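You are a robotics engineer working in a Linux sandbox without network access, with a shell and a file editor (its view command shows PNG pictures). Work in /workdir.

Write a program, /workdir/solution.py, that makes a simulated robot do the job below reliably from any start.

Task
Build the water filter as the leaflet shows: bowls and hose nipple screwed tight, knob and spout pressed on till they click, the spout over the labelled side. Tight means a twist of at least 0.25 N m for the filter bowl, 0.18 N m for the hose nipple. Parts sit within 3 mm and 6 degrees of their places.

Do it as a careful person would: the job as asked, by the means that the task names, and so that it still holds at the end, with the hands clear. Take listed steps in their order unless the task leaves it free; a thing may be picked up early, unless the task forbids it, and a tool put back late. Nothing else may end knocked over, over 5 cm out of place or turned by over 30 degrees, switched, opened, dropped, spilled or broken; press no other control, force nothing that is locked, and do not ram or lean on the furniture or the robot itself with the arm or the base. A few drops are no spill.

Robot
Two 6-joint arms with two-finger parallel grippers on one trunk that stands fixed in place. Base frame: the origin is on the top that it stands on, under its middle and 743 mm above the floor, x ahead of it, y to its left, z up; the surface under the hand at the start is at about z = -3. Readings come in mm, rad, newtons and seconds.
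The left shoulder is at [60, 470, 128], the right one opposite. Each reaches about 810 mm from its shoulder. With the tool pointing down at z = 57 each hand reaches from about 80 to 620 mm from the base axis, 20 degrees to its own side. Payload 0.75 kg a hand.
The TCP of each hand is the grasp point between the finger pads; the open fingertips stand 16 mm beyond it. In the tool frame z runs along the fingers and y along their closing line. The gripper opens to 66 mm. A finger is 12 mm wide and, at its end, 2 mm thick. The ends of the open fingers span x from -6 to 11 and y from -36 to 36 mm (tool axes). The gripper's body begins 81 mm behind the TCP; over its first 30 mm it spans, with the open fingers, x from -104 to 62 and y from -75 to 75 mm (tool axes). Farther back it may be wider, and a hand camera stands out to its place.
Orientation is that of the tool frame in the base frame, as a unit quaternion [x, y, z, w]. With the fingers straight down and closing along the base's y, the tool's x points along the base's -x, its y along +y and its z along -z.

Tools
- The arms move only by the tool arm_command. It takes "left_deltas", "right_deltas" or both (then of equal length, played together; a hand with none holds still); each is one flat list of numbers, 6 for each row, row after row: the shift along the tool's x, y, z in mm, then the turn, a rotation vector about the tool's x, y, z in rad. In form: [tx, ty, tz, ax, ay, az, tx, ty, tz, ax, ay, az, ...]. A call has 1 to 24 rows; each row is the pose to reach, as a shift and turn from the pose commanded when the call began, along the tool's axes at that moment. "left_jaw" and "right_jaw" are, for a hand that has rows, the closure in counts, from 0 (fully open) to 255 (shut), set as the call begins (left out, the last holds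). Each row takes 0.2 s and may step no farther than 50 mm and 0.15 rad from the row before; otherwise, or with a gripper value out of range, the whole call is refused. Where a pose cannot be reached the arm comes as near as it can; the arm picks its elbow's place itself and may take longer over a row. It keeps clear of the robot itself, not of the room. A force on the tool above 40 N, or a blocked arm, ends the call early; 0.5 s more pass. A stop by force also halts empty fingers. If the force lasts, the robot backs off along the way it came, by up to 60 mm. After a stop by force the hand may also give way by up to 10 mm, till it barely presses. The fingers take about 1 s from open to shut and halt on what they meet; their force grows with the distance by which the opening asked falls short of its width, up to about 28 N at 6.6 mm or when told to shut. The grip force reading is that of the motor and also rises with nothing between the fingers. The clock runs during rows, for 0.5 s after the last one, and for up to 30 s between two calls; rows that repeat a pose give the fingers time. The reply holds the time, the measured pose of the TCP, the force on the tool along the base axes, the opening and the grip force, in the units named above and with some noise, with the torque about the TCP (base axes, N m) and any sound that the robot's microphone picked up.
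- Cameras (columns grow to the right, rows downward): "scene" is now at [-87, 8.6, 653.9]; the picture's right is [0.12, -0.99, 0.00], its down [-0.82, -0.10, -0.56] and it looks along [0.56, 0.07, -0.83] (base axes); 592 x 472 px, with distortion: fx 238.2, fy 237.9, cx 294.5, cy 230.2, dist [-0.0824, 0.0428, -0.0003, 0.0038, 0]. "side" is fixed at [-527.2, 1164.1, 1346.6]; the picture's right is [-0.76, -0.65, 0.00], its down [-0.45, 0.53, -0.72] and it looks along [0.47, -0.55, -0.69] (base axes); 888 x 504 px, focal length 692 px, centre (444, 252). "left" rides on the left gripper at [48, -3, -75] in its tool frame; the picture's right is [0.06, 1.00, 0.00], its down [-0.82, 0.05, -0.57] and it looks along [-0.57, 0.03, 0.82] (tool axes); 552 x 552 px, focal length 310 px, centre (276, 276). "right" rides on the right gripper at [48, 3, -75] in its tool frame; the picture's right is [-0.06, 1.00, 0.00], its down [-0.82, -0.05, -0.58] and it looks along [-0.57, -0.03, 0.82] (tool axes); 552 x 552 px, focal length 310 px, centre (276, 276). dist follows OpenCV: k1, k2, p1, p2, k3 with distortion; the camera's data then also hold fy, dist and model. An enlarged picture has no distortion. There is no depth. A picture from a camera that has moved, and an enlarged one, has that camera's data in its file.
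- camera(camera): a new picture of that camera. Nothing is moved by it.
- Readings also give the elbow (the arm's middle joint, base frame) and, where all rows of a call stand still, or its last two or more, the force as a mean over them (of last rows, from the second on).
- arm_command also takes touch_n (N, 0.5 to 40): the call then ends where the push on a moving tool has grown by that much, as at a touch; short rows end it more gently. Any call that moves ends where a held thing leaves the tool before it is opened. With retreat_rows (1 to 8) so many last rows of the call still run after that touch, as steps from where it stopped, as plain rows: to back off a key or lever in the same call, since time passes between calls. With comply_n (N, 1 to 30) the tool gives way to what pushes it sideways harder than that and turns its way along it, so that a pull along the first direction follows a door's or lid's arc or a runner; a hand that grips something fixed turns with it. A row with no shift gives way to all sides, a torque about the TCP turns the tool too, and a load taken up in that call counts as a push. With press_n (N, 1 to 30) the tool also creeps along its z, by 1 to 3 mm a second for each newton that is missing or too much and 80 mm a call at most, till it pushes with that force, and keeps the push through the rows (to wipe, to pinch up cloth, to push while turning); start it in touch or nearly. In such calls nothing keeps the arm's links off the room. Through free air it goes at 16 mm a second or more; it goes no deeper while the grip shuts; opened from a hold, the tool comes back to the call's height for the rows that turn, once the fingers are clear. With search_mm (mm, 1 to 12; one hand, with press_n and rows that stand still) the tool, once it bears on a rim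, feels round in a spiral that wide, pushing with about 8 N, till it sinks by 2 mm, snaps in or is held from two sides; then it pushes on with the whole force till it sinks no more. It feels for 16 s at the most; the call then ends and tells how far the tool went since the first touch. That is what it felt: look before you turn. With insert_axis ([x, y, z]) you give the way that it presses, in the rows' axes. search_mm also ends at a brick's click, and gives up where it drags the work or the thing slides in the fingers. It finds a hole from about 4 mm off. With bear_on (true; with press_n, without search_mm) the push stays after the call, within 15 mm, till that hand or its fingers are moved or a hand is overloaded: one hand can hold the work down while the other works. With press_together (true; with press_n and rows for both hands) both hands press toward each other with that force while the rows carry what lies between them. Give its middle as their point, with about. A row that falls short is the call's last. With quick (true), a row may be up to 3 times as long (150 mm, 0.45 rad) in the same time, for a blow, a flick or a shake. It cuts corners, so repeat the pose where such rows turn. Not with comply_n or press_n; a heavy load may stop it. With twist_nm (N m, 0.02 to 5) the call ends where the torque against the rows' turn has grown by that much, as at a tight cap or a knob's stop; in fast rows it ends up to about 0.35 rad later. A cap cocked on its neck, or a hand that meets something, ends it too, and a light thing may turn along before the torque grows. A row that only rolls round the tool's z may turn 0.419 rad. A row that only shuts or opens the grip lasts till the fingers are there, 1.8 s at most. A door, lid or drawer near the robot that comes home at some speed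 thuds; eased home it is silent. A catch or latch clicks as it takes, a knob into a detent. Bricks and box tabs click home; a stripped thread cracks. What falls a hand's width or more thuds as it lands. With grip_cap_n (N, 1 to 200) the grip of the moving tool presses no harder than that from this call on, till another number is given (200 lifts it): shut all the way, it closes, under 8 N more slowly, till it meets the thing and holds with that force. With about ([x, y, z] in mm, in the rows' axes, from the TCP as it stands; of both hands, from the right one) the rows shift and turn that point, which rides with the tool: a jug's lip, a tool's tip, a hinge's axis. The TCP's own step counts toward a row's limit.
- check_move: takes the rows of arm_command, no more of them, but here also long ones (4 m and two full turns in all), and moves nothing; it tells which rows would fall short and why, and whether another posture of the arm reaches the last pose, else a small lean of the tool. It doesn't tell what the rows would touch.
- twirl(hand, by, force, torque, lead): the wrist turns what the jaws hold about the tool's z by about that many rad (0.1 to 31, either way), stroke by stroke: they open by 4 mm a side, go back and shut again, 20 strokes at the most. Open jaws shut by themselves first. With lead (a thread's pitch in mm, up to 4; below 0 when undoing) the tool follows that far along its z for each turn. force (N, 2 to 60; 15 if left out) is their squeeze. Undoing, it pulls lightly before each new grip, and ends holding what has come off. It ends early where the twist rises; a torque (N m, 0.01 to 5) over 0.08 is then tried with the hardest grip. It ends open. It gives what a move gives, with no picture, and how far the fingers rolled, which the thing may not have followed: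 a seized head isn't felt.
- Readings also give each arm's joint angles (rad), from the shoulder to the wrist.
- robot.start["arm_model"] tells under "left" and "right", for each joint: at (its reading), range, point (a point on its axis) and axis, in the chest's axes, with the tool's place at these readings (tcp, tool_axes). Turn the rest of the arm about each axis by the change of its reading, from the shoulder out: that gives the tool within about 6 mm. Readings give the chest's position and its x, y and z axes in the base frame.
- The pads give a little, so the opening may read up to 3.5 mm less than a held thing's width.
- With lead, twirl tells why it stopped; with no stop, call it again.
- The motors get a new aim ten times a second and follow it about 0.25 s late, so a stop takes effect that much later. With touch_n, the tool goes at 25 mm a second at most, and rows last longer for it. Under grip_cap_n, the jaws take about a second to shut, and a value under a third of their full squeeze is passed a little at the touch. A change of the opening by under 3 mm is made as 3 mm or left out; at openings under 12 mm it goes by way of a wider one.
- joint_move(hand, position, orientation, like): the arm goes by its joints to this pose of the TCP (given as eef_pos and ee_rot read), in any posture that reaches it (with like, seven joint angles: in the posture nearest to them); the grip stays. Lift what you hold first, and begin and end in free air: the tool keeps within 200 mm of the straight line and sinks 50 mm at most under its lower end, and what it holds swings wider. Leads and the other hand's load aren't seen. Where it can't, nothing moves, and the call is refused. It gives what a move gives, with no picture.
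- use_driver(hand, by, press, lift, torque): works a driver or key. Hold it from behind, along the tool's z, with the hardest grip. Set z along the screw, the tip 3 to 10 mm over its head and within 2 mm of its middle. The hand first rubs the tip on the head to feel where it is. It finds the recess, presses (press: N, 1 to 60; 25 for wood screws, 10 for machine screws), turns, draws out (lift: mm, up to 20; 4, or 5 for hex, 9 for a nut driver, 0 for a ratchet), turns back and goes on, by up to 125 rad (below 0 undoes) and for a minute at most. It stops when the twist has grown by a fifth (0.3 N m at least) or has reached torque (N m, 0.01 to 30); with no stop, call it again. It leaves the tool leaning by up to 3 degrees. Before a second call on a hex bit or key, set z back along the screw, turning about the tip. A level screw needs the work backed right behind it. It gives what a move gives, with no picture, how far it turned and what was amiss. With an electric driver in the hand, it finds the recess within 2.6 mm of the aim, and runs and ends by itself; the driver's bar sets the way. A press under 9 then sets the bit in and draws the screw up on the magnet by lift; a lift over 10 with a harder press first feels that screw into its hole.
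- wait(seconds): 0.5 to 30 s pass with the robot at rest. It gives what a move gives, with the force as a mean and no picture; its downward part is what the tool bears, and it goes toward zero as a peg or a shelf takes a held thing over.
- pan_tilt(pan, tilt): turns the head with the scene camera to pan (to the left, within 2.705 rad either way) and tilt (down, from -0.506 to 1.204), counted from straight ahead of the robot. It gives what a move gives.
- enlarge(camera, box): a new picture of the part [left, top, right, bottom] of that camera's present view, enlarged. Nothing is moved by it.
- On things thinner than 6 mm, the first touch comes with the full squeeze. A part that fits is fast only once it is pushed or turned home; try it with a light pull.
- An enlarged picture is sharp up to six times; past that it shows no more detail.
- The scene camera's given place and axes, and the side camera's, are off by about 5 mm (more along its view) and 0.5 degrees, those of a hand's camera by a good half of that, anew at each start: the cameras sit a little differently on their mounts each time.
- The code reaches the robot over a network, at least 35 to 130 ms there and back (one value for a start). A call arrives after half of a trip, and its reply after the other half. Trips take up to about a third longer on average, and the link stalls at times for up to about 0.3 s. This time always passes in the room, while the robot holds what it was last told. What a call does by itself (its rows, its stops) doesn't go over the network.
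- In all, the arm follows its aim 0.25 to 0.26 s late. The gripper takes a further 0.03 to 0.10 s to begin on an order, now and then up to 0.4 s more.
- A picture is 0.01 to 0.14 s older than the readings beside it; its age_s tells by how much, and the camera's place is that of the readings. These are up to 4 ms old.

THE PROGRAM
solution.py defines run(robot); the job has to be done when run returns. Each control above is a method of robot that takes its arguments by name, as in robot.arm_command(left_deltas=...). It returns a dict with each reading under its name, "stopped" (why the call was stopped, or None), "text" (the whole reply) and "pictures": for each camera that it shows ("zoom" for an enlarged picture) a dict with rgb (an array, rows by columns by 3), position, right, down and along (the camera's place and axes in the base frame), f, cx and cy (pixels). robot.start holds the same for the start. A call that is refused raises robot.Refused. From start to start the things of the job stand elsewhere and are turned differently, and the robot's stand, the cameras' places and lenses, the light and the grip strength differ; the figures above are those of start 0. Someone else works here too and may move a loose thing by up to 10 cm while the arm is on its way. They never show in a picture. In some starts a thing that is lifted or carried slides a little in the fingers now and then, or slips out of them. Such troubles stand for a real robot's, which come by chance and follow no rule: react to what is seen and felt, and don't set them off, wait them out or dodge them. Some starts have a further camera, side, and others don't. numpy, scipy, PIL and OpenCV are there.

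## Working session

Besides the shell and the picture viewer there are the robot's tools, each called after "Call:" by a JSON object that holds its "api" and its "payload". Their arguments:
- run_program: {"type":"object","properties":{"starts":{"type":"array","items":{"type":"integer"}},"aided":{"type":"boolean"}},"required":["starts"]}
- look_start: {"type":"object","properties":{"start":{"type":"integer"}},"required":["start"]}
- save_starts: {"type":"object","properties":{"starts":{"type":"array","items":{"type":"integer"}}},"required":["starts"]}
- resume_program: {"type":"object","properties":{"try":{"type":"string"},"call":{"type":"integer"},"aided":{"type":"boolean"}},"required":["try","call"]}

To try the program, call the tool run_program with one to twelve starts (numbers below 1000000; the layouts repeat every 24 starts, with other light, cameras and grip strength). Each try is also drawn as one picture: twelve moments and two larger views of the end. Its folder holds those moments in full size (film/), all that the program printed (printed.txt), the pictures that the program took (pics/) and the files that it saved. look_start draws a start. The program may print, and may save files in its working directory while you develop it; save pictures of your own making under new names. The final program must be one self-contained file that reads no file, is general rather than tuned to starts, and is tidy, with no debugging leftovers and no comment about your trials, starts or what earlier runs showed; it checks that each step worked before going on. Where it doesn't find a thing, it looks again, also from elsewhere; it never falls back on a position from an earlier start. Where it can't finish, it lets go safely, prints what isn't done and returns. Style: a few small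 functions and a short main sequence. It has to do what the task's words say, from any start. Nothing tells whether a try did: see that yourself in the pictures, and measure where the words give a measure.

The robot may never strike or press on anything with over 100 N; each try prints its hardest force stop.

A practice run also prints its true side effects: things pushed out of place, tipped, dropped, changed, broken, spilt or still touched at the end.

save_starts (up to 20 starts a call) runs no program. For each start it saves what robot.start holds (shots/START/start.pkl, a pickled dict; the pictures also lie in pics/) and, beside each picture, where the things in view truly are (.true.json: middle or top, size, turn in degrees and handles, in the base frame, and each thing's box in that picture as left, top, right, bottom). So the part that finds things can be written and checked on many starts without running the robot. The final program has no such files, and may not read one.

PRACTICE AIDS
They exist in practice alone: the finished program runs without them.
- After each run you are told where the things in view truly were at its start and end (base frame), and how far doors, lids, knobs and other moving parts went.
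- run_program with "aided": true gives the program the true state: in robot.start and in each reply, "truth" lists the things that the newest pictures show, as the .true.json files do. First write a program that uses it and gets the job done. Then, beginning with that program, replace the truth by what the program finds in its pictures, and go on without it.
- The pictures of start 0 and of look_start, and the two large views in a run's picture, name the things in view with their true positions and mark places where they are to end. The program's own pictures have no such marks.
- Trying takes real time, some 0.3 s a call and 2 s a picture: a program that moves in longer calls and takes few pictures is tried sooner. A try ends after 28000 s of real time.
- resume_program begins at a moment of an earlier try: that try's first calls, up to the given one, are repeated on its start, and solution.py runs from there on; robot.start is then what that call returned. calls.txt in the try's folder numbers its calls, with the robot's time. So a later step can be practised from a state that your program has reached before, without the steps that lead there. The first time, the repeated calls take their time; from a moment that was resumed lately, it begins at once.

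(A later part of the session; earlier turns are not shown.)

Call:
{"api": "run_program", "payload": {"starts": [144,145,146,147,149,152,154,157,158,159,162,163]}}

```text
start 144: the program ran to its end; ended at 1203 s after 857 calls; force stops 0; side effects: none; picture: runs/028_start144/film.png
truly, at the start (base frame, mm): rubber seal middle [242.0, 575.0, 16.0], turned -91.0 degrees; sediment cartridge middle [477.0, 290.0, 50.0], turned -60.0 degrees; end plug middle [95.0, -93.0, 11.0], turned -56.0 degrees; rubber seal middle [241.0, 495.0, 16.0], turned -91.0 degrees; carbon cartridge middle [475.0, 401.0, 50.0], turned -105.0 degrees; end plug middle [423.0, -52.0, 11.0], turned -90.0 degrees; rubber seal middle [239.0, 414.0, 16.0], turned -91.0 degrees; clay cartridge middle [412.0, 197.0, 50.0], turned -95.0 degrees; end plug middle [290.0, -177.0, 11.0], turned -107.0 degrees; inlet sieve middle [418.0, 310.0, 12.0], turned -73.0 degrees; filter bowl middle [416.0, 57.0, 72.0], turned -60.0 degrees; filter bowl middle [510.0, -7.0, 72.0], turned -99.0 degrees; filter bowl middle [425.0, -155.0, 72.0], turned -55.0 degrees; hose nipple middle [345.0, 463.0, 21.0], turned -108.0 degrees; filter tap knob middle [119.0, -180.0, 9.0], turned -65.0 degrees; filter spout middle [307.0, -303.0, 107.0], turned -87.0 degrees
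truly, at the end (base frame, mm): rubber seal middle [305.0, 203.0, 38.0], turned 41.0 degrees; sediment cartridge middle [306.0, 204.0, 89.0], turned -80.0 degrees; end plug middle [306.0, 203.0, 146.0], turned -16.0 degrees; rubber seal middle [292.0, 3.0, 38.0], turned -153.0 degrees; carbon cartridge middle [299.0, 104.0, 89.0], turned -154.0 degrees; end plug middle [293.0, 4.0, 145.0], turned -48.0 degrees; rubber seal middle [299.0, 102.0, 38.0], turned -155.0 degrees; clay cartridge middle [292.0, 4.0, 89.0], turned -114.0 degrees; end plug middle [299.0, 104.0, 145.0], turned -36.0 degrees; inlet sieve middle [312.0, 287.0, 56.0], turned -79.0 degrees; filter bowl middle [306.0, 205.0, 114.0], turned -97.0 degrees; filter bowl middle [299.0, 104.0, 114.0], turned -107.0 degrees; filter bowl middle [292.0, 3.0, 114.0], turned -49.0 degrees; hose nipple middle [311.0, 287.0, 71.0], turned -112.0 degrees; filter tap knob middle [313.0, -86.0, 57.0], turned -175.0 degrees; filter spout middle [220.0, -79.0, 127.0], turned -95.0 degrees
The filter is built.
real 1870 s, cpu 148, 216 MB

start 145: the program ran to its end; ended at 1287 s after 907 calls; force stops 0; side effects: none; picture: runs/028_start145/film.png
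truly, at the start (base frame, mm): rubber seal middle [204.0, 449.0, 16.0], turned -101.0 degrees; sediment cartridge middle [445.0, 196.0, 50.0], turned -84.0 degrees; end plug middle [158.0, -170.0, 12.0], turned -129.0 degrees; rubber seal middle [190.0, 378.0, 16.0], turned -101.0 degrees; carbon cartridge middle [434.0, 345.0, 50.0], turned -87.0 degrees; end plug middle [171.0, -258.0, 12.0], turned -122.0 degrees; rubber seal middle [176.0, 307.0, 16.0], turned -101.0 degrees; clay cartridge middle [437.0, 90.0, 50.0], turned -63.0 degrees; end plug middle [332.0, -246.0, 12.0], turned -93.0 degrees; inlet sieve middle [339.0, 311.0, 13.0], turned -97.0 degrees; filter bowl middle [411.0, -118.0, 70.0], turned -98.0 degrees; filter bowl middle [531.0, -155.0, 70.0], turned -95.0 degrees; filter bowl middle [416.0, -238.0, 70.0], turned -122.0 degrees; hose nipple middle [461.0, 280.0, 21.0], turned -61.0 degrees; filter tap knob middle [298.0, -308.0, 10.0], turned -69.0 degrees; filter spout middle [378.0, -430.0, 104.0], turned -102.0 degrees
truly, at the end (base frame, mm): rubber seal middle [282.0, -87.0, 37.0], turned 80.0 degrees; sediment cartridge middle [287.0, 107.0, 86.0], turned -121.0 degrees; end plug middle [287.0, 107.0, 140.0], turned -101.0 degrees; rubber seal middle [283.0, 11.0, 37.0], turned 167.0 degrees; carbon cartridge middle [284.0, 10.0, 86.0], turned -132.0 degrees; end plug middle [285.0, 11.0, 141.0], turned -63.0 degrees; rubber seal middle [286.0, 108.0, 37.0], turned 37.0 degrees; clay cartridge middle [282.0, -87.0, 86.0], turned -93.0 degrees; end plug middle [282.0, -86.0, 141.0], turned 87.0 degrees; inlet sieve middle [288.0, 187.0, 55.0], turned -129.0 degrees; filter bowl middle [287.0, 108.0, 111.0], turned -5.0 degrees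; filter bowl middle [285.0, 11.0, 111.0], turned 45.0 degrees; filter bowl middle [283.0, -86.0, 111.0], turned 16.0 degrees; hose nipple middle [288.0, 187.0, 70.0], turned 153.0 degrees; filter tap knob middle [307.0, -170.0, 56.0], turned -132.0 degrees; filter spout middle [218.0, -168.0, 123.0], turned -92.0 degrees
Setback: the left arm was stopped: stopped in row 5 (left hand): the held thing left the tool; the commanded pose is now the measured one.
Setback: the plug is not where it was.
Setback: the right arm was stopped: stopped in row 5 (right hand): the held thing left the tool; the commanded pose is now the measured one.
The filter is built.
real 1893 s, cpu 181, 219 MB

start 146: the program ran to its end; ended at 1392 s after 963 calls; force stops 0; side effects: none; picture: runs/028_start146/film.png
truly, at the start (base frame, mm): rubber seal middle [151.0, 343.0, 9.0], turned -62.0 degrees; sediment cartridge middle [403.0, 149.0, 41.0], turned -92.0 degrees; end plug middle [119.0, -352.0, 4.0], turned -120.0 degrees; rubber seal middle [185.0, 279.0, 9.0], turned -62.0 degrees; carbon cartridge middle [396.0, 238.0, 41.0], turned -92.0 degrees; end plug middle [204.0, -365.0, 4.0], turned -105.0 degrees; rubber seal middle [219.0, 215.0, 9.0], turned -62.0 degrees; clay cartridge middle [393.0, -13.0, 41.0], turned -86.0 degrees; end plug middle [395.0, -277.0, 4.0], turned -83.0 degrees; inlet sieve middle [364.0, 96.0, 5.0], turned -93.0 degrees; filter bowl middle [471.0, -164.0, 61.0], turned -76.0 degrees; filter bowl middle [481.0, -270.0, 61.0], turned -101.0 degrees; filter bowl middle [448.0, -369.0, 61.0], turned -83.0 degrees; hose nipple middle [332.0, 251.0, 14.0], turned -80.0 degrees; filter tap knob middle [270.0, -449.0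, 3.0], turned -120.0 degrees; filter spout middle [257.0, -550.0, 93.0], turned -65.0 degrees
truly, at the end (base frame, mm): rubber seal middle [277.0, -174.0, 29.0], turned -169.0 degrees; sediment cartridge middle [281.0, 11.0, 76.0], turned -107.0 degrees; end plug middle [278.0, -175.0, 128.0], turned -151.0 degrees; rubber seal middle [279.0, -81.0, 29.0], turned -169.0 degrees; carbon cartridge middle [280.0, -81.0, 76.0], turned -92.0 degrees; end plug middle [280.0, 11.0, 128.0], turned 149.0 degrees; rubber seal middle [279.0, 12.0, 29.0], turned -168.0 degrees; clay cartridge middle [278.0, -174.0, 76.0], turned -87.0 degrees; end plug middle [280.0, -80.0, 128.0], turned 21.0 degrees; inlet sieve middle [281.0, 88.0, 46.0], turned 39.0 degrees; filter bowl middle [280.0, 12.0, 100.0], turned -149.0 degrees; filter bowl middle [278.0, -174.0, 100.0], turned -174.0 degrees; filter bowl middle [279.0, -81.0, 100.0], turned -142.0 degrees; hose nipple middle [281.0, 88.0, 60.0], turned 1.0 degrees; filter tap knob middle [302.0, -255.0, 47.0], turned -168.0 degrees; filter spout middle [217.0, -254.0, 111.0], turned -90.0 degrees
The filter is built.
real 2121 s, cpu 157, 210 MB

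start 147: the program ran to its end; ended at 1208 s after 830 calls; force stops 0; side effects: none; picture: runs/028_start147/film.png
truly, at the start (base frame, mm): rubber seal middle [196.0, 560.0, 18.0], turned -76.0 degrees; sediment cartridge middle [423.0, 387.0, 51.0], turned -93.0 degrees; end plug middle [103.0, -75.0, 12.0], turned -71.0 degrees; rubber seal middle [213.0, 492.0, 18.0], turned -76.0 degrees; carbon cartridge middle [415.0, 459.0, 51.0], turned -85.0 degrees; end plug middle [203.0, -160.0, 12.0], turned -102.0 degrees; rubber seal middle [230.0, 423.0, 18.0], turned -76.0 degrees; clay cartridge middle [398.0, 150.0, 51.0], turned -119.0 degrees; end plug middle [291.0, -197.0, 12.0], turned -97.0 degrees; inlet sieve middle [295.0, 365.0, 13.0], turned -88.0 degrees; filter bowl middle [400.0, -20.0, 72.0], turned -87.0 degrees; filter bowl middle [432.0, -125.0, 72.0], turned -97.0 degrees; filter bowl middle [447.0, -216.0, 72.0], turned -103.0 degrees; hose nipple middle [322.0, 449.0, 22.0], turned -62.0 degrees; filter tap knob middle [208.0, -226.0, 10.0], turned -65.0 degrees; filter spout middle [381.0, -302.0, 106.0], turned -127.0 degrees
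truly, at the end (base frame, mm): rubber seal middle [288.0, 203.0, 38.0], turned -136.0 degrees; sediment cartridge middle [288.0, 203.0, 88.0], turned -95.0 degrees; end plug middle [288.0, 202.0, 145.0], turned -44.0 degrees; rubber seal middle [279.0, 7.0, 38.0], turned -156.0 degrees; carbon cartridge middle [283.0, 104.0, 88.0], turned -133.0 degrees; end plug middle [283.0, 104.0, 144.0], turned -76.0 degrees; rubber seal middle [282.0, 104.0, 38.0], turned -156.0 degrees; clay cartridge middle [279.0, 6.0, 88.0], turned -138.0 degrees; end plug middle [279.0, 6.0, 143.0], turned -40.0 degrees; inlet sieve middle [292.0, 284.0, 57.0], turned -107.0 degrees; filter bowl middle [288.0, 203.0, 113.0], turned -138.0 degrees; filter bowl middle [283.0, 104.0, 113.0], turned -60.0 degrees; filter bowl middle [278.0, 5.0, 113.0], turned -110.0 degrees; hose nipple middle [292.0, 284.0, 71.0], turned -147.0 degrees; filter tap knob middle [300.0, -81.0, 57.0], turned -173.0 degrees; filter spout middle [210.0, -75.0, 125.0], turned -95.0 degrees
The filter is built.
real 1889 s, cpu 155, 216 MB

start 149: the program ran to its end; ended at 1298 s after 878 calls; force stops 0; side effects: none; picture: runs/028_start149/film.png
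truly, at the start (base frame, mm): rubber seal middle [208.0, 581.0, 15.0], turned -93.0 degrees; sediment cartridge middle [404.0, 409.0, 45.0], turned -94.0 degrees; end plug middle [149.0, 26.0, 9.0], turned -112.0 degrees; rubber seal middle [205.0, 506.0, 15.0], turned -93.0 degrees; carbon cartridge middle [421.0, 491.0, 45.0], turned -101.0 degrees; end plug middle [236.0, -157.0, 9.0], turned -98.0 degrees; rubber seal middle [201.0, 431.0, 15.0], turned -93.0 degrees; clay cartridge middle [408.0, 276.0, 45.0], turned -70.0 degrees; end plug middle [281.0, -88.0, 9.0], turned -94.0 degrees; inlet sieve middle [394.0, 356.0, 10.0], turned -79.0 degrees; filter bowl middle [384.0, 133.0, 64.0], turned -93.0 degrees; filter bowl middle [425.0, -22.0, 64.0], turned -116.0 degrees; filter bowl middle [516.0, -32.0, 64.0], turned -86.0 degrees; hose nipple middle [354.0, 501.0, 18.0], turned -66.0 degrees; filter tap knob middle [296.0, -163.0, 7.0], turned -53.0 degrees; filter spout middle [289.0, -279.0, 96.0], turned -62.0 degrees
truly, at the end (base frame, mm): rubber seal middle [265.0, 249.0, 33.0], turned -136.0 degrees; sediment cartridge middle [266.0, 248.0, 79.0], turned -123.0 degrees; end plug middle [266.0, 247.0, 132.0], turned -81.0 degrees; rubber seal middle [266.0, 156.0, 33.0], turned -76.0 degrees; carbon cartridge middle [266.0, 157.0, 79.0], turned -160.0 degrees; end plug middle [267.0, 65.0, 130.0], turned -142.0 degrees; rubber seal middle [268.0, 64.0, 33.0], turned -152.0 degrees; clay cartridge middle [268.0, 65.0, 79.0], turned -115.0 degrees; end plug middle [267.0, 156.0, 131.0], turned -63.0 degrees; inlet sieve middle [264.0, 323.0, 50.0], turned -4.0 degrees; filter bowl middle [265.0, 248.0, 103.0], turned 179.0 degrees; filter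 bowl middle [266.0, 156.0, 103.0], turned 172.0 degrees; filter bowl middle [268.0, 65.0, 103.0], turned -129.0 degrees; hose nipple middle [264.0, 323.0, 64.0], turned 53.0 degrees; filter tap knob middle [293.0, -14.0, 51.0], turned -129.0 degrees; filter spout middle [209.0, -14.0, 114.0], turned -91.0 degrees
The filter is built.
real 2021 s, cpu 150, 211 MB

start 152: the program ran to its end; ended at 1398 s after 1009 calls; force stops 0; side effects: none; picture: runs/028_start152/film.png
truly, at the start (base frame, mm): rubber seal middle [223.0, 563.0, 16.0], turned -85.0 degrees; sediment cartridge middle [378.0, 427.0, 44.0], turned -66.0 degrees; end plug middle [106.0, -34.0, 8.0], turned -66.0 degrees; rubber seal middle [230.0, 487.0, 16.0], turned -85.0 degrees; carbon cartridge middle [372.0, 500.0, 44.0], turned -89.0 degrees; end plug middle [388.0, -105.0, 8.0], turned -109.0 degrees; rubber seal middle [237.0, 411.0, 16.0], turned -85.0 degrees; clay cartridge middle [377.0, 285.0, 44.0], turned -82.0 degrees; end plug middle [295.0, -89.0, 8.0], turned -108.0 degrees; inlet sieve middle [325.0, 451.0, 9.0], turned -99.0 degrees; filter bowl middle [381.0, 123.0, 63.0], turned -101.0 degrees; filter bowl middle [458.0, 6.0, 63.0], turned -118.0 degrees; filter bowl middle [472.0, -117.0, 63.0], turned -53.0 degrees; hose nipple middle [317.0, 498.0, 18.0], turned -91.0 degrees; filter tap knob middle [364.0, -214.0, 7.0], turned -70.0 degrees; filter spout middle [218.0, -289.0, 95.0], turned -58.0 degrees
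truly, at the end (base frame, mm): rubber seal middle [253.0, 242.0, 33.0], turned -129.0 degrees; sediment cartridge middle [253.0, 241.0, 79.0], turned -94.0 degrees; end plug middle [253.0, 240.0, 131.0], turned -32.0 degrees; rubber seal middle [258.0, 151.0, 33.0], turned -143.0 degrees; carbon cartridge middle [257.0, 150.0, 79.0], turned -146.0 degrees; end plug middle [261.0, 59.0, 129.0], turned 29.0 degrees; rubber seal middle [261.0, 60.0, 33.0], turned -125.0 degrees; clay cartridge middle [262.0, 60.0, 79.0], turned -124.0 degrees; end plug middle [258.0, 150.0, 130.0], turned -90.0 degrees; inlet sieve middle [250.0, 316.0, 50.0], turned -8.0 degrees; filter bowl middle [254.0, 241.0, 102.0], turned 87.0 degrees; filter bowl middle [258.0, 151.0, 102.0], turned 71.0 degrees; filter bowl middle [262.0, 60.0, 102.0], turned 106.0 degrees; hose nipple middle [250.0, 316.0, 63.0], turned 61.0 degrees; filter tap knob middle [290.0, -17.0, 50.0], turned -139.0 degrees; filter spout middle [207.0, -21.0, 113.0], turned -87.0 degrees
Setback: the bowl does not go in.
The filter is built.
real 2237 s, cpu 175, 217 MB

start 154: the program ran to its end; ended at 1237 s after 878 calls; force stops 0; side effects: none; picture: runs/028_start154/film.png
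truly, at the start (base frame, mm): rubber seal middle [273.0, 530.0, 11.0], turned -101.0 degrees; sediment cartridge middle [433.0, 330.0, 46.0], turned -106.0 degrees; end plug middle [143.0, -60.0, 7.0], turned -104.0 degrees; rubber seal middle [258.0, 454.0, 11.0], turned -101.0 degrees; carbon cartridge middle [488.0, 393.0, 46.0], turned -104.0 degrees; end plug middle [275.0, -188.0, 7.0], turned -116.0 degrees; rubber seal middle [244.0, 379.0, 11.0], turned -101.0 degrees; clay cartridge middle [437.0, 245.0, 46.0], turned -120.0 degrees; end plug middle [378.0, -194.0, 7.0], turned -78.0 degrees; inlet sieve middle [356.0, 365.0, 8.0], turned -125.0 degrees; filter bowl middle [433.0, 74.0, 68.0], turned -95.0 degrees; filter bowl middle [422.0, -112.0, 68.0], turned -102.0 degrees; filter bowl middle [461.0, -222.0, 68.0], turned -96.0 degrees; hose nipple middle [355.0, 467.0, 17.0], turned -79.0 degrees; filter tap knob middle [139.0, -149.0, 5.0], turned -113.0 degrees; filter spout middle [397.0, -374.0, 103.0], turned -78.0 degrees
truly, at the end (base frame, mm): rubber seal middle [297.0, -11.0, 34.0], turned -164.0 degrees; sediment cartridge middle [309.0, 188.0, 84.0], turned -140.0 degrees; end plug middle [309.0, 188.0, 141.0], turned -78.0 degrees; rubber seal middle [303.0, 89.0, 34.0], turned -150.0 degrees; carbon cartridge middle [302.0, 90.0, 84.0], turned -152.0 degrees; end plug middle [302.0, 89.0, 140.0], turned 135.0 degrees; rubber seal middle [307.0, 189.0, 34.0], turned -138.0 degrees; clay cartridge middle [297.0, -10.0, 84.0], turned -153.0 degrees; end plug middle [297.0, -10.0, 141.0], turned 23.0 degrees; inlet sieve middle [314.0, 271.0, 52.0], turned -144.0 degrees; filter bowl middle [308.0, 189.0, 110.0], turned -123.0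 degrees; filter bowl middle [303.0, 89.0, 110.0], turned -66.0 degrees; filter bowl middle [297.0, -11.0, 110.0], turned -74.0 degrees; hose nipple middle [313.0, 271.0, 67.0], turned 142.0 degrees; filter tap knob middle [319.0, -99.0, 53.0], turned 144.0 degrees; filter spout middle [227.0, -94.0, 122.0], turned -92.0 degrees
The filter is built.
real 1844 s, cpu 149, 214 MB

start 157: the program ran to its end; ended at 1250 s after 872 calls; force stops 0; side effects: none; picture: runs/028_start157/film.png
truly, at the start (base frame, mm): rubber seal middle [295.0, 490.0, 11.0], turned -101.0 degrees; sediment cartridge middle [460.0, 319.0, 38.0], turned -127.0 degrees; end plug middle [90.0, -117.0, 3.0], turned -128.0 degrees; rubber seal middle [282.0, 422.0, 11.0], turned -101.0 degrees; carbon cartridge middle [481.0, 403.0, 38.0], turned -78.0 degrees; end plug middle [156.0, -100.0, 3.0], turned -110.0 degrees; rubber seal middle [269.0, 354.0, 11.0], turned -101.0 degrees; clay cartridge middle [447.0, 137.0, 38.0], turned -85.0 degrees; end plug middle [325.0, -228.0, 3.0], turned -105.0 degrees; inlet sieve middle [447.0, 252.0, 4.0], turned -95.0 degrees; filter bowl middle [396.0, -43.0, 56.0], turned -91.0 degrees; filter bowl middle [506.0, -132.0, 56.0], turned -108.0 degrees; filter bowl middle [423.0, -276.0, 56.0], turned -87.0 degrees; hose nipple middle [392.0, 433.0, 12.0], turned -109.0 degrees; filter tap knob middle [340.0, -293.0, 2.0], turned -101.0 degrees; filter spout middle [331.0, -373.0, 87.0], turned -85.0 degrees
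truly, at the end (base frame, mm): rubber seal middle [297.0, 4.0, 27.0], turned 164.0 degrees; sediment cartridge middle [306.0, 180.0, 71.0], turned -161.0 degrees; end plug middle [301.0, 92.0, 120.0], turned -87.0 degrees; rubber seal middle [301.0, 94.0, 27.0], turned -154.0 degrees; carbon cartridge middle [301.0, 93.0, 71.0], turned -126.0 degrees; end plug middle [306.0, 179.0, 120.0], turned -83.0 degrees; rubber seal middle [305.0, 180.0, 27.0], turned -151.0 degrees; clay cartridge middle [296.0, 5.0, 71.0], turned -119.0 degrees; end plug middle [295.0, 5.0, 121.0], turned -169.0 degrees; inlet sieve middle [310.0, 252.0, 43.0], turned -56.0 degrees; filter bowl middle [305.0, 180.0, 93.0], turned -135.0 degrees; filter bowl middle [301.0, 92.0, 93.0], turned 179.0 degrees; filter bowl middle [296.0, 4.0, 93.0], turned -115.0 degrees; hose nipple middle [309.0, 253.0, 56.0], turned 72.0 degrees; filter tap knob middle [315.0, -73.0, 43.0], turned -166.0 degrees; filter spout middle [234.0, -68.0, 104.0], turned -94.0 degrees
The filter is built.
real 1957 s, cpu 152, 214 MB

start 158: the program ran to its end; ended at 1451 s after 997 calls; force stops 0; side effects: none; picture: runs/028_start158/film.png
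truly, at the start (base frame, mm): rubber seal middle [196.0, 450.0, 9.0], turned -94.0 degrees; sediment cartridge middle [471.0, 229.0, 43.0], turned -89.0 degrees; end plug middle [203.0, -277.0, 4.0], turned -89.0 degrees; rubber seal middle [191.0, 376.0, 9.0], turned -94.0 degrees; carbon cartridge middle [404.0, 377.0, 43.0], turned -101.0 degrees; end plug middle [441.0, -124.0, 4.0], turned -82.0 degrees; rubber seal middle [186.0, 303.0, 9.0], turned -94.0 degrees; clay cartridge middle [405.0, 175.0, 43.0], turned -65.0 degrees; end plug middle [400.0, -299.0, 4.0], turned -73.0 degrees; inlet sieve middle [284.0, 302.0, 5.0], turned -115.0 degrees; filter bowl middle [442.0, -38.0, 64.0], turned -75.0 degrees; filter bowl middle [459.0, -197.0, 64.0], turned -97.0 degrees; filter bowl middle [528.0, -299.0, 64.0], turned -120.0 degrees; hose nipple middle [473.0, 288.0, 14.0], turned -58.0 degrees; filter tap knob middle [285.0, -379.0, 3.0], turned -75.0 degrees; filter spout middle [412.0, -407.0, 99.0], turned -95.0 degrees
truly, at the end (base frame, mm): rubber seal middle [309.0, -101.0, 31.0], turned -31.0 degrees; sediment cartridge middle [303.0, 99.0, 81.0], turned -117.0 degrees; end plug middle [303.0, 98.0, 137.0], turned -177.0 degrees; rubber seal middle [304.0, 0.0, 31.0], turned -169.0 degrees; carbon cartridge middle [304.0, -1.0, 81.0], turned -144.0 degrees; end plug middle [308.0, -101.0, 136.0], turned 26.0 degrees; rubber seal middle [301.0, 99.0, 31.0], turned -153.0 degrees; clay cartridge middle [308.0, -101.0, 81.0], turned -62.0 degrees; end plug middle [304.0, 0.0, 136.0], turned -116.0 degrees; inlet sieve middle [300.0, 181.0, 49.0], turned -131.0 degrees; filter bowl middle [302.0, 98.0, 106.0], turned -92.0 degrees; filter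 bowl middle [307.0, -101.0, 106.0], turned -85.0 degrees; filter bowl middle [305.0, -1.0, 106.0], turned -108.0 degrees; hose nipple middle [300.0, 180.0, 64.0], turned 109.0 degrees; filter tap knob middle [336.0, -186.0, 50.0], turned -116.0 degrees; filter spout middle [245.0, -188.0, 119.0], turned -89.0 degrees
The filter is built.
real 2103 s, cpu 168, 212 MB

start 159: the program ran to its end; ended at 1162 s after 815 calls; force stops 0; side effects: none; picture: runs/028_start159/film.png
truly, at the start (base frame, mm): rubber seal middle [286.0, 507.0, 19.0], turned -98.0 degrees; sediment cartridge middle [497.0, 304.0, 51.0], turned -117.0 degrees; end plug middle [300.0, -226.0, 13.0], turned -62.0 degrees; rubber seal middle [276.0, 433.0, 19.0], turned -98.0 degrees; carbon cartridge middle [461.0, 433.0, 51.0], turned -78.0 degrees; end plug middle [169.0, -105.0, 13.0], turned -116.0 degrees; rubber seal middle [266.0, 360.0, 19.0], turned -98.0 degrees; clay cartridge middle [485.0, 224.0, 51.0], turned -76.0 degrees; end plug middle [326.0, -166.0, 13.0], turned -109.0 degrees; inlet sieve middle [399.0, 379.0, 14.0], turned -109.0 degrees; filter bowl middle [478.0, 64.0, 72.0], turned -103.0 degrees; filter bowl middle [396.0, -87.0, 72.0], turned -92.0 degrees; filter bowl middle [413.0, -247.0, 72.0], turned -100.0 degrees; hose nipple middle [365.0, 460.0, 22.0], turned -88.0 degrees; filter tap knob middle [104.0, -170.0, 11.0], turned -102.0 degrees; filter spout middle [364.0, -345.0, 106.0], turned -87.0 degrees
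truly, at the end (base frame, mm): rubber seal middle [302.0, 193.0, 39.0], turned -131.0 degrees; sediment cartridge middle [302.0, 192.0, 88.0], turned -151.0 degrees; end plug middle [296.0, 95.0, 143.0], turned 99.0 degrees; rubber seal middle [294.0, 95.0, 39.0], turned -131.0 degrees; carbon cartridge middle [296.0, 95.0, 88.0], turned -127.0 degrees; end plug middle [301.0, 191.0, 144.0], turned -90.0 degrees; rubber seal middle [290.0, -3.0, 39.0], turned -145.0 degrees; clay cartridge middle [290.0, -3.0, 88.0], turned -110.0 degrees; end plug middle [290.0, -3.0, 144.0], turned -128.0 degrees; inlet sieve middle [307.0, 273.0, 57.0], turned -159.0 degrees; filter bowl middle [302.0, 192.0, 113.0], turned -79.0 degrees; filter bowl middle [296.0, 95.0, 113.0], turned -41.0 degrees; filter bowl middle [290.0, -3.0, 113.0], turned -46.0 degrees; hose nipple middle [307.0, 273.0, 72.0], turned 17.0 degrees; filter tap knob middle [310.0, -89.0, 57.0], turned 149.0 degrees; filter spout middle [221.0, -83.0, 125.0], turned -94.0 degrees
The filter is built.
real 1811 s, cpu 148, 215 MB

start 162: the program ran to its end; ended at 719 s after 427 calls; force stops 0; side effects: none; picture: runs/028_start162/film.png
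truly, at the start (base frame, mm): rubber seal middle [142.0, 238.0, 11.0], turned -99.0 degrees; sediment cartridge middle [370.0, 157.0, 43.0], turned -107.0 degrees; end plug middle [163.0, -299.0, 5.0], turned -120.0 degrees; rubber seal middle [130.0, 163.0, 11.0], turned -99.0 degrees; carbon cartridge middle [375.0, 291.0, 43.0], turned -116.0 degrees; end plug middle [393.0, -315.0, 5.0], turned -80.0 degrees; rubber seal middle [119.0, 88.0, 11.0], turned -99.0 degrees; clay cartridge middle [415.0, 54.0, 43.0], turned -65.0 degrees; end plug middle [340.0, -338.0, 5.0], turned -80.0 degrees; inlet sieve middle [249.0, 180.0, 6.0], turned -80.0 degrees; filter bowl middle [396.0, -127.0, 63.0], turned -65.0 degrees; filter bowl middle [410.0, -219.0, 63.0], turned -80.0 degrees; filter bowl middle [486.0, -305.0, 63.0], turned -71.0 degrees; hose nipple middle [242.0, 261.0, 15.0], turned -72.0 degrees; filter tap knob middle [176.0, -362.0, 4.0], turned -87.0 degrees; filter spout middle [319.0, -481.0, 96.0], turned -117.0 degrees
truly, at the end (base frame, mm): rubber seal middle [279.0, -171.0, 31.0], turned 47.0 degrees; sediment cartridge middle [350.0, 82.0, 13.0], turned -2.0 degrees; end plug middle [163.0, -299.0, 5.0], turned -120.0 degrees; rubber seal middle [276.0, -74.0, 32.0], turned 55.0 degrees; carbon cartridge middle [375.0, 291.0, 43.0], turned -116.0 degrees; end plug middle [393.0, -315.0, 5.0], turned -80.0 degrees; rubber seal middle [272.0, 20.0, 32.0], turned 175.0 degrees; clay cartridge middle [401.0, 390.0, 43.0], turned -20.0 degrees; end plug middle [340.0, -338.0, 5.0], turned -80.0 degrees; inlet sieve middle [270.0, 99.0, 49.0], turned -94.0 degrees; filter bowl middle [396.0, -127.0, 63.0], turned -65.0 degrees; filter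 bowl middle [410.0, -219.0, 63.0], turned -80.0 degrees; filter bowl middle [486.0, -305.0, 63.0], turned -71.0 degrees; hose nipple middle [269.0, 99.0, 63.0], turned -43.0 degrees; filter tap knob middle [176.0, -362.0, 4.0], turned -87.0 degrees; filter spout middle [319.0, -481.0, 96.0], turned -117.0 degrees
Setback: the left arm was stopped: stopped in row 5 (left hand): the held thing left the tool; the commanded pose is now the measured one.
Setback: no sediment cartridge is within reach.
Setback: no sediment cartridge is within reach.
Setback: no sediment cartridge is within reach.
Setback: no sediment cartridge is within reach.
Not fitted: sediment cartridge, carbon cartridge, clay cartridge, plug, plug, plug, bowl, bowl, bowl, knob, spout
real 1016 s, cpu 175, 216 MB

start 163: the program ran to its end; ended at 1310 s after 911 calls; force stops 0; side effects: none; picture: runs/028_start163/film.png
truly, at the start (base frame, mm): rubber seal middle [263.0, 449.0, 15.0], turned -121.0 degrees; sediment cartridge middle [423.0, 186.0, 49.0], turned -128.0 degrees; end plug middle [165.0, -144.0, 9.0], turned -105.0 degrees; rubber seal middle [223.0, 382.0, 15.0], turned -121.0 degrees; carbon cartridge middle [506.0, 315.0, 49.0], turned -107.0 degrees; end plug middle [176.0, -264.0, 9.0], turned -113.0 degrees; rubber seal middle [183.0, 316.0, 15.0], turned -121.0 degrees; clay cartridge middle [484.0, 49.0, 49.0], turned -120.0 degrees; end plug middle [251.0, -315.0, 9.0], turned -117.0 degrees; inlet sieve middle [378.0, 122.0, 11.0], turned -122.0 degrees; filter bowl middle [423.0, -62.0, 70.0], turned -116.0 degrees; filter bowl middle [426.0, -229.0, 70.0], turned -100.0 degrees; filter bowl middle [391.0, -324.0, 70.0], turned -94.0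 degrees; hose nipple middle [378.0, 340.0, 19.0], turned -90.0 degrees; filter tap knob middle [117.0, -269.0, 8.0], turned -82.0 degrees; filter spout middle [321.0, -404.0, 105.0], turned -122.0 degrees
truly, at the end (base frame, mm): rubber seal middle [271.0, 98.0, 36.0], turned -152.0 degrees; sediment cartridge middle [271.0, 98.0, 87.0], turned -144.0 degrees; end plug middle [268.0, -2.0, 142.0], turned 149.0 degrees; rubber seal middle [268.0, -2.0, 36.0], turned -153.0 degrees; carbon cartridge middle [268.0, -3.0, 87.0], turned -153.0 degrees; end plug middle [271.0, 99.0, 142.0], turned -171.0 degrees; rubber seal middle [267.0, -101.0, 36.0], turned -168.0 degrees; clay cartridge middle [267.0, -103.0, 87.0], turned -151.0 degrees; end plug middle [267.0, -102.0, 142.0], turned -118.0 degrees; inlet sieve middle [273.0, 179.0, 55.0], turned 162.0 degrees; filter bowl middle [271.0, 98.0, 112.0], turned -170.0 degrees; filter bowl middle [269.0, -2.0, 112.0], turned -109.0 degrees; filter bowl middle [266.0, -102.0, 112.0], turned -102.0 degrees; hose nipple middle [273.0, 179.0, 70.0], turned 179.0 degrees; filter tap knob middle [291.0, -189.0, 55.0], turned 171.0 degrees; filter spout middle [199.0, -186.0, 124.0], turned -92.0 degrees
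The filter is built.
real 1930 s, cpu 150, 216 MB
```

```bash
cd /workdir; ./lg 028_start162 | tail -32; for r in runs/028*; do grep leaflet $r/log.txt | tail -1 | cut -c1-150; done
```

```text
[331 563s] TROUBLE the left arm was stopped: stopped in row 5 (left hand): the held thing left the tool;
[336 569s] head fit score 0.87 [-0.07 -0.07 0.06]
[344 569s] STOCK 8 [('sediment cartridge', 'LOST')]
[347 606s] STOCK 1 [('sediment cartridge', array([342.7, 131.7, 16.1]), 91)]
[347 606s] take clay cartridge left [405.9 52.3 -4. ] lean 0 cost 0.4 tilt 0.15
[350 623s] see check_place clay c l score 0.77 0.78 moved [-0.4 1.3 -0.1] tilt [0.3 -0.1] head [151.9 131. -39.4] gap 59.7
[352 625s] see check_place clay c l score 0.72 0.73 moved [0.1 0. -0.1] tilt [0.3 0. ] head [152. 131. -39.5] gap 59.7
[354 627s] settle grasp 2 [-0. -0.4 0.8]
[357 631s] settle close_on 2 [-0.4 0.6 -0.3]
[359 633s] see check_place clay c l score 0.68 0.70 moved [0.1 0.1 -0.1] tilt [0.2 -0.1] head [152.1 131.1 -39.5] gap 41.6
[362 638s] see put clay c l score 0.71 0.72 0.71 0.71 moved [0.3 -0.1 -0.3] tilt [0.2 -0.3] head [156.1 281.7 -5.4] gap 41.6
[373 651s] settle line_up 10 [-0.9 -0.3 -0.8]
[375 653s] lowered [1.2 -0.2 -0.4] F [1.2, 0.0, 2.4]
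[379 659s] take clay cartridge left [405. 195.7 -4.3] lean 0 cost 0.2 tilt 0.15
[381 661s] see check_place clay c l score 0.77 0.76 moved [0.2 -0.4 0.1] tilt [0.3 -0.2] head [157.1 280.8 -39.5] gap 60.4
[383 664s] see check_place clay c l score 0.74 0.74 moved [0.2 -0. -0.1] tilt [0.3 -0.1] head [157.3 280.8 -39.6] gap 60.4
[384 665s] settle grasp 1 [-0. 0.1 0.7]
[386 668s] settle close_on 1 [0.5 0.3 -0.1]
[388 670s] see check_place clay c l score 0.55 0.60 moved [-0.2 0.4 0.1] tilt [0.3 0. ] head [157.1 281.1 -39.5] gap 41.6
[391 676s] see put clay c l score 0.67 0.73 0.78 0.78 moved [0.1 -0.2 0.2] tilt [0.3 0.1] head [147.1 486.5 -5.8] gap 41.6
[392 678s] settle line_up 0 [-0.4 0.1 -1. ]
[394 680s] lowered [0.1 0.3 0.1] F [-3.3, 0.9, 3.0]
[398 685s] TROUBLE no sediment cartridge is within reach ['choose', 'bring', 'fit', 'persist', 'run', '<module>']
[401 689s] head fit score 0.87 [-0.06 -0.07 0.06]
[409 689s] STOCK 8 []
[409 689s] TROUBLE no sediment cartridge is within reach ['choose', 'bring', 'fit', 'persist', 'run', '<module>']
[410 689s] head fit score 0.87 [-0.06 -0.07 0.06]
[418 689s] STOCK 8 []
[418 689s] TROUBLE no sediment cartridge is within reach ['choose', 'bring', 'fit', 'persist', 'run', '<module>']
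[419 689s] head fit score 0.86 [-0.06 -0.07 0.06]
[427 689s] STOCK 8 []
[427 689s] TROUBLE no sediment cartridge is within reach ['choose', 'bring', 'fit', 'persist', 'run', '<module>']
[70 106s]  leaflet [568.4 256.4  -4.2] (np.float64(155.38998924861548), np.float64(216.9405694055346)) 0.7133589750908573
[69 119s]  leaflet [561.6 152.5  -4.4] (np.float64(140.1002175005646), np.float64(195.5944594975415)) 0.8960431282863269
[68 119s]  leaflet [451.5 123.4  -4.6] (np.float64(152.80659925650087), np.float64(213.3338885723876)) 0.768764651318097
[68 110s]  leaflet [504.1 247.3  -4. ] (np.float64(162.8989270527564), np.float64(227.42382672949756)) 0.8754490901019187
[67 112s]  leaflet [491.6 291.   -3.8] (np.float64(161.24103991024654), np.float64(225.109244030539)) 0.7401898748213416
[68 114s]  leaflet [468.3 330.   -4. ] (np.float64(159.03183441897053), np.float64(222.02496363687445)) 0.7175495545271507
[69 108s]  leaflet [536.9  95.4  -4.4] (np.float64(145.41959950538381), np.float64(203.02086943933455)) 0.9220237288253114
[69 111s]  leaflet [560.3 155.7  -4.3] (np.float64(140.53994958302923), np.float64(196.20837117111225)) 0.9024143755668002
[69 119s]  leaflet [523.5 107.5  -4.2] (np.float64(162.6513740133989), np.float64(227.0782169667582)) 0.8913093595694642
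[69 109s]  leaflet [566.5  54.2  -3.9] (np.float64(159.48686921313745), np.float64(222.66023948587372)) 0.8966210193042085
[69 127s]  leaflet [498.2 -51.1  -4. ] (np.float64(141.942199853215), np.float64(198.1660582366313)) 0.7934497654526596
[68 112s]  leaflet [542.6  -8.9  -4. ] (np.float64(146.67666098266807), np.float64(204.7758578654132)) 0.8110237074373778
```

View /workdir/runs/028_start162/film.png

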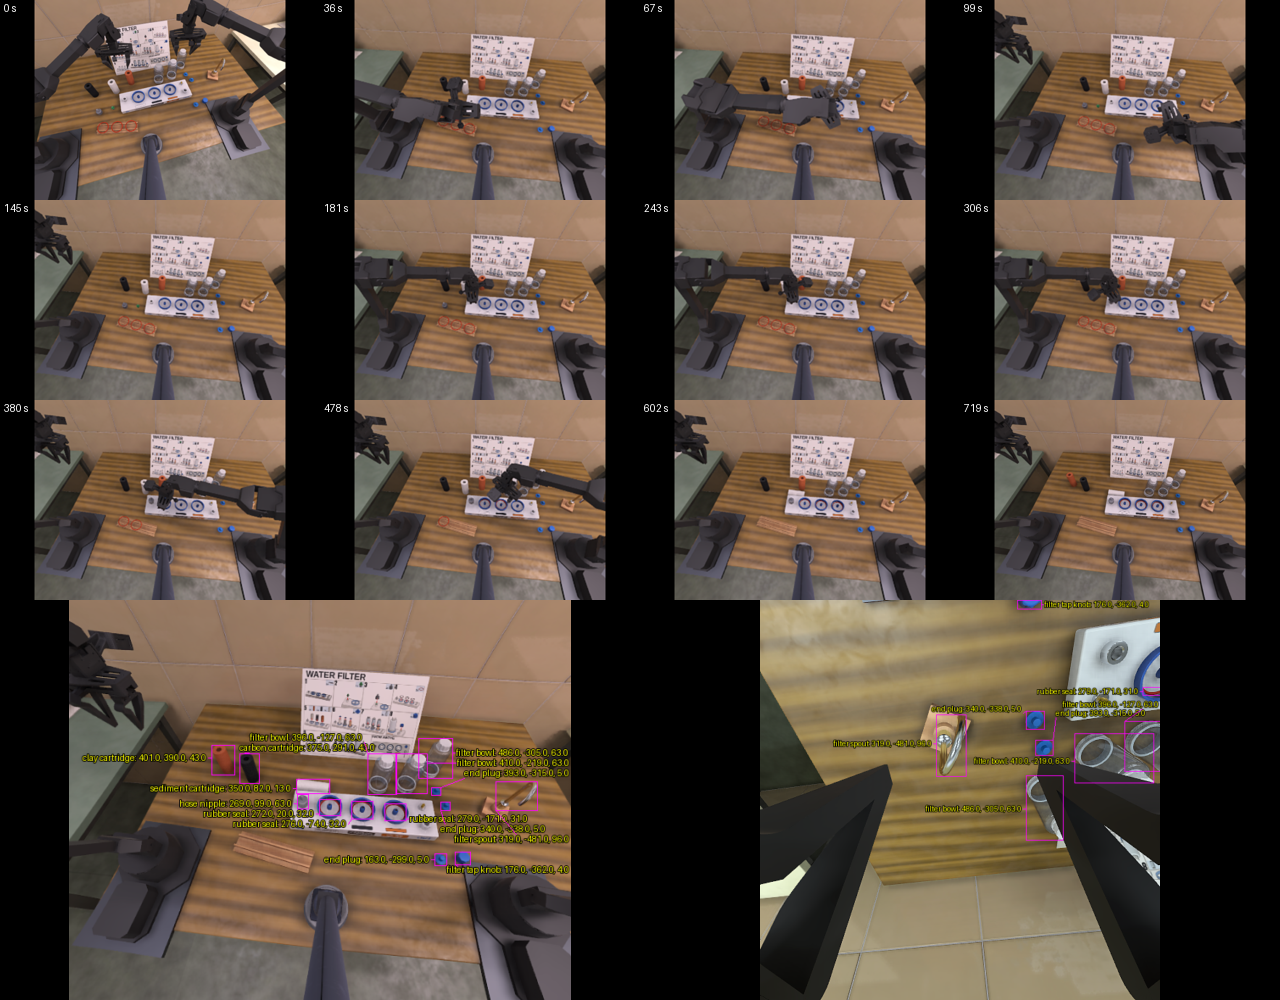

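```bash
cd /workdir && for r in $(grep -l "held thing left" runs/0{19,20,21,22,23,25,27,28}_*/log.txt); do d=$(basename $(dirname $r)); echo "## $d"; ./lg $d | grep -E "take |TROUBLE.*held|STOCK" | grep -B1 -A2 "held thing" | cut -c1-130; done; ./lg 028_start152 | grep -B45 -A12 "does not go in" | grep -vE "head line_up|settle" | cut -c1-150
```

```text
## 019_start0
[648 842s] take bowl right [421.7 -152.9 -3.8] tilt 0.45
[741 967s] TROUBLE the left arm was stopped: stopped in row 1 (left hand): the held thing left the tool;
[774 1008s] take knob right [116.6 -176.8 -3.8] tilt -0.15
[826 1060s] take knob right [310.8 -83.3 45.4] tilt -0.15
## 019_start28
## 019_start29
[306 429s] take clay cartridge left [412.6 283.1 -3.5] tilt 0.15
[316 443s] TROUBLE the left arm was stopped: stopped in row 5 (left hand): the held thing left the tool;
[327 447s] take clay cartridge left [408. 280.3 -3.5] tilt 0.15
[361 490s] take plug left [154. 32.9 -3.5] tilt 0.15
## 019_start31
## 020_start31
## 020_start35
## 021_start55
## 021_start56
## 022_start53
[346 514s] take carbon cartridge left [419.2 493.6 -4. ] lean 0 cost 0.1 tilt 0.15
[356 528s] TROUBLE the left arm was stopped: stopped in row 6 (left hand): the held thing left the tool;
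[369 533s] STOCK 8 [('carbon cartridge', array([421.3, 613. , 17.7]), 90)]
[369 533s] take carbon cartridge left [421.3 613. 17.7] lean 90 cost 2.1 tilt -0.60
## 022_start82
## 025_start21
## 027_start37
[650 920s] take bowl right [495.1 -127.7 -4. ] lean 0 cost 1.9 tilt 0.60
[839 1126s] TROUBLE the right arm was stopped: stopped in row 21 (right hand): the held thing left the tool;
[852 1132s] STOCK 8 [('bowl', array([463.5, -53.1, 24.5]), 90)]
[852 1132s] take bowl right [413.1 -271.3 -4. ] lean 0 cost 2.1 tilt 0.60
## 028_start145
[315 509s] take sediment cartridge left [438.8 196.8 -4.4] lean 0 cost 0.1 tilt 0.15
[327 528s] TROUBLE the left arm was stopped: stopped in row 5 (left hand): the held thing left the tool;
[340 534s] STOCK 8 [('sediment cartridge', array([436.6, 194.4, -4.4]), 0)]
[340 534s] take sediment cartridge left [436.6 194.4 -4.4] lean 0 cost 0.5 tilt -0.15
--
[720 1039s] take bowl right [412.6 -237.1 -4.4] lean 0 cost 0.1 tilt 0.15
[732 1059s] TROUBLE the right arm was stopped: stopped in row 5 (right hand): the held thing left the tool;
[745 1065s] STOCK 8 [('bowl', array([411.1, -237.3, -4.4]), 0)]
[745 1065s] take bowl right [411.1 -237.3 -4.4] lean 0 cost 0.2 tilt 0.15
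## 028_start152
## 028_start154
## 028_start157
## 028_start162
[323 549s] take sediment cartridge left [361. 154.4 -4. ] lean 0 cost 0.1 tilt 0.15
[331 563s] TROUBLE the left arm was stopped: stopped in row 5 (left hand): the held thing left the tool;
[344 569s] STOCK 8 [('sediment cartridge', 'LOST')]
[347 606s] STOCK 1 [('sediment cartridge', array([342.7, 131.7, 16.1]), 91)]
## 028_start163
[666 978s] see inspect bowl l score 0.56 0.52 moved [0.2 0.2 -0.5] tilt [0.2 -0. ] head [0.3 0.2 2.7] gap 54.8
[676 993s] tightened bowl 0.44 0.69/35
[677 993s] head inspect score 0.72 [-10.14 2.54 3.17]
[679 993s] see inspect bowl l score 0.63 0.63 moved [0.1 -0.2 0. ] tilt [0.3 -0.1] head [0.1 -0.2 3.3] gap 55.0
[679 993s] === STEP 13 bowl
[679 993s] take bowl right [484.6 -118.6 -4. ] lean 0 cost 1.4 tilt 0.60
[683 1003s] see check_place bowl r score 0.71 0.71 moved [-0. -1.9 -0.1] tilt [0. 0.] head [211.2 -323.3 -39.4] gap 55.0
[685 1005s] see check_place bowl r score 0.66 0.67 moved [0.1 -0.1 0.1] tilt [-0.1 0.1] head [211.3 -323.5 -39.3] gap 55.0
[689 1010s] see check_place bowl r score 0.54 0.51 moved [-0.1 0.2 0. ] tilt [-0.1 0.1] head [211.2 -323.2 -39.3] gap 35.2
[693 1016s] see put bowl r score 0.52 0.57 0.59 0.60 moved [-1. -0.7 0.6] tilt [0.1 0.5] head [0.7 -103.1 137.4] gap 35.2
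[698 1020s] see put bowl r score 0.49 0.58 0.59 0.59 moved [-1.1 -0.1 -0.1] tilt [0.1 0.2] head [-1.1 -100.4 128.8] gap 35.2
[704 1026s] see put bowl r score 0.54 0.56 0.57 0.56 moved [0.6 1.3 -0.1] tilt [-0.3 -0.5] head [0.6 -99. 28. ] gap 35.2
[711 1034s] lowered [1.4 -0.3 2.6] F [3.2, 4.0, 6.3]
[714 1036s] see put bowl r score 0.33 0.54 0.55 0.56 moved [-0.7 1.7 -0.9] tilt [0.3 -0.8] head [-3.5 -97.7 23.6] gap 35.0
[726 1049s] lowered [0.8 3.1 3.7] F [1.2, 1.6, 6.1]
[729 1050s] see put bowl r score 0.39 0.49 0.59 0.56 moved [-1.2 -0.8 -0.5] tilt [0.7 0.4] head [-2.4 -101.7 23.7] gap 34.5
[744 1066s] lowered [1.2 2.2 3.8] F [-1.5, -1.1, 2.7]
[747 1067s] see put bowl r score 0.38 0.49 0.59 0.59 moved [-0.8 -0.1 -0.8] tilt [-0.1 0.3] head [0.7 -100.9 22.3] gap 34.3
[753 1074s] lowered [0.7 0.1 2.7] F [2.7, 4.2, 5.0]
[756 1075s] see put bowl r score 0.37 0.49 0.43 0.57 moved [-0.5 2.3 -0.3] tilt [-0.1 -0.7] head [0.5 -99.6 21.7] gap 34.3
[765 1084s] lowered [0.9 -0.2 3.6] F [0.4, -1.4, 10.6]
[768 1086s] see put bowl r score 0.31 0.40 0.41 0.57 moved [-0.4 2.1 -2.4] tilt [0.2 -0.1] head [0.4 -100.4 19.4] gap 34.1
[768 1086s] SLIP 3.2 bowl
[773 1092s] lowered [1.1 0.7 2.6] F [-0.3, -3.7, 5.9]
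[776 1093s] see put bowl r score 0.44 0.55 0.54 0.54 moved [0.2 0.8 -0.7] tilt [0. -0.1] head [0.2 -102.2 18.5] gap 33.9
[776 1093s] TROUBLE the bowl does not go in ['put', 'move', 'bring', 'fit', 'persist', 'run']
[795 1118s] lowered [1. 0.7 1.8] F [-0.1, 0.9, 3.0]
[802 1128s] head fit score 0.71 [-13.21 -3.27 2.01]
[810 1128s] STOCK 8 []
[810 1128s] take bowl right [485.3 -116.8 -4. ] lean 0 cost 1.7 tilt 0.45
[812 1139s] see check_place bowl r score 0.76 0.70 moved [0.1 -1.9 0. ] tilt [-0. 0.1] head [222.4 -310.8 -39.3] gap 54.8
[814 1141s] see check_place bowl r score 0.76 0.76 moved [-0.4 -0.2 -0. ] tilt [0. 0.1] head [222. -311. -39.3] gap 54.8
[819 1147s] see check_place bowl r score 0.70 0.71 moved [1.3 -0.2 -0. ] tilt [-0.1 0.1] head [223.4 -311.2 -39.3] gap 34.5
[823 1153s] see put bowl r score 0.45 0.36 0.44 0.49 moved [0.1 -0.1 0.1] tilt [-0.6 -0.1] head [4.1 -103.1 140.5] gap 34.5
```

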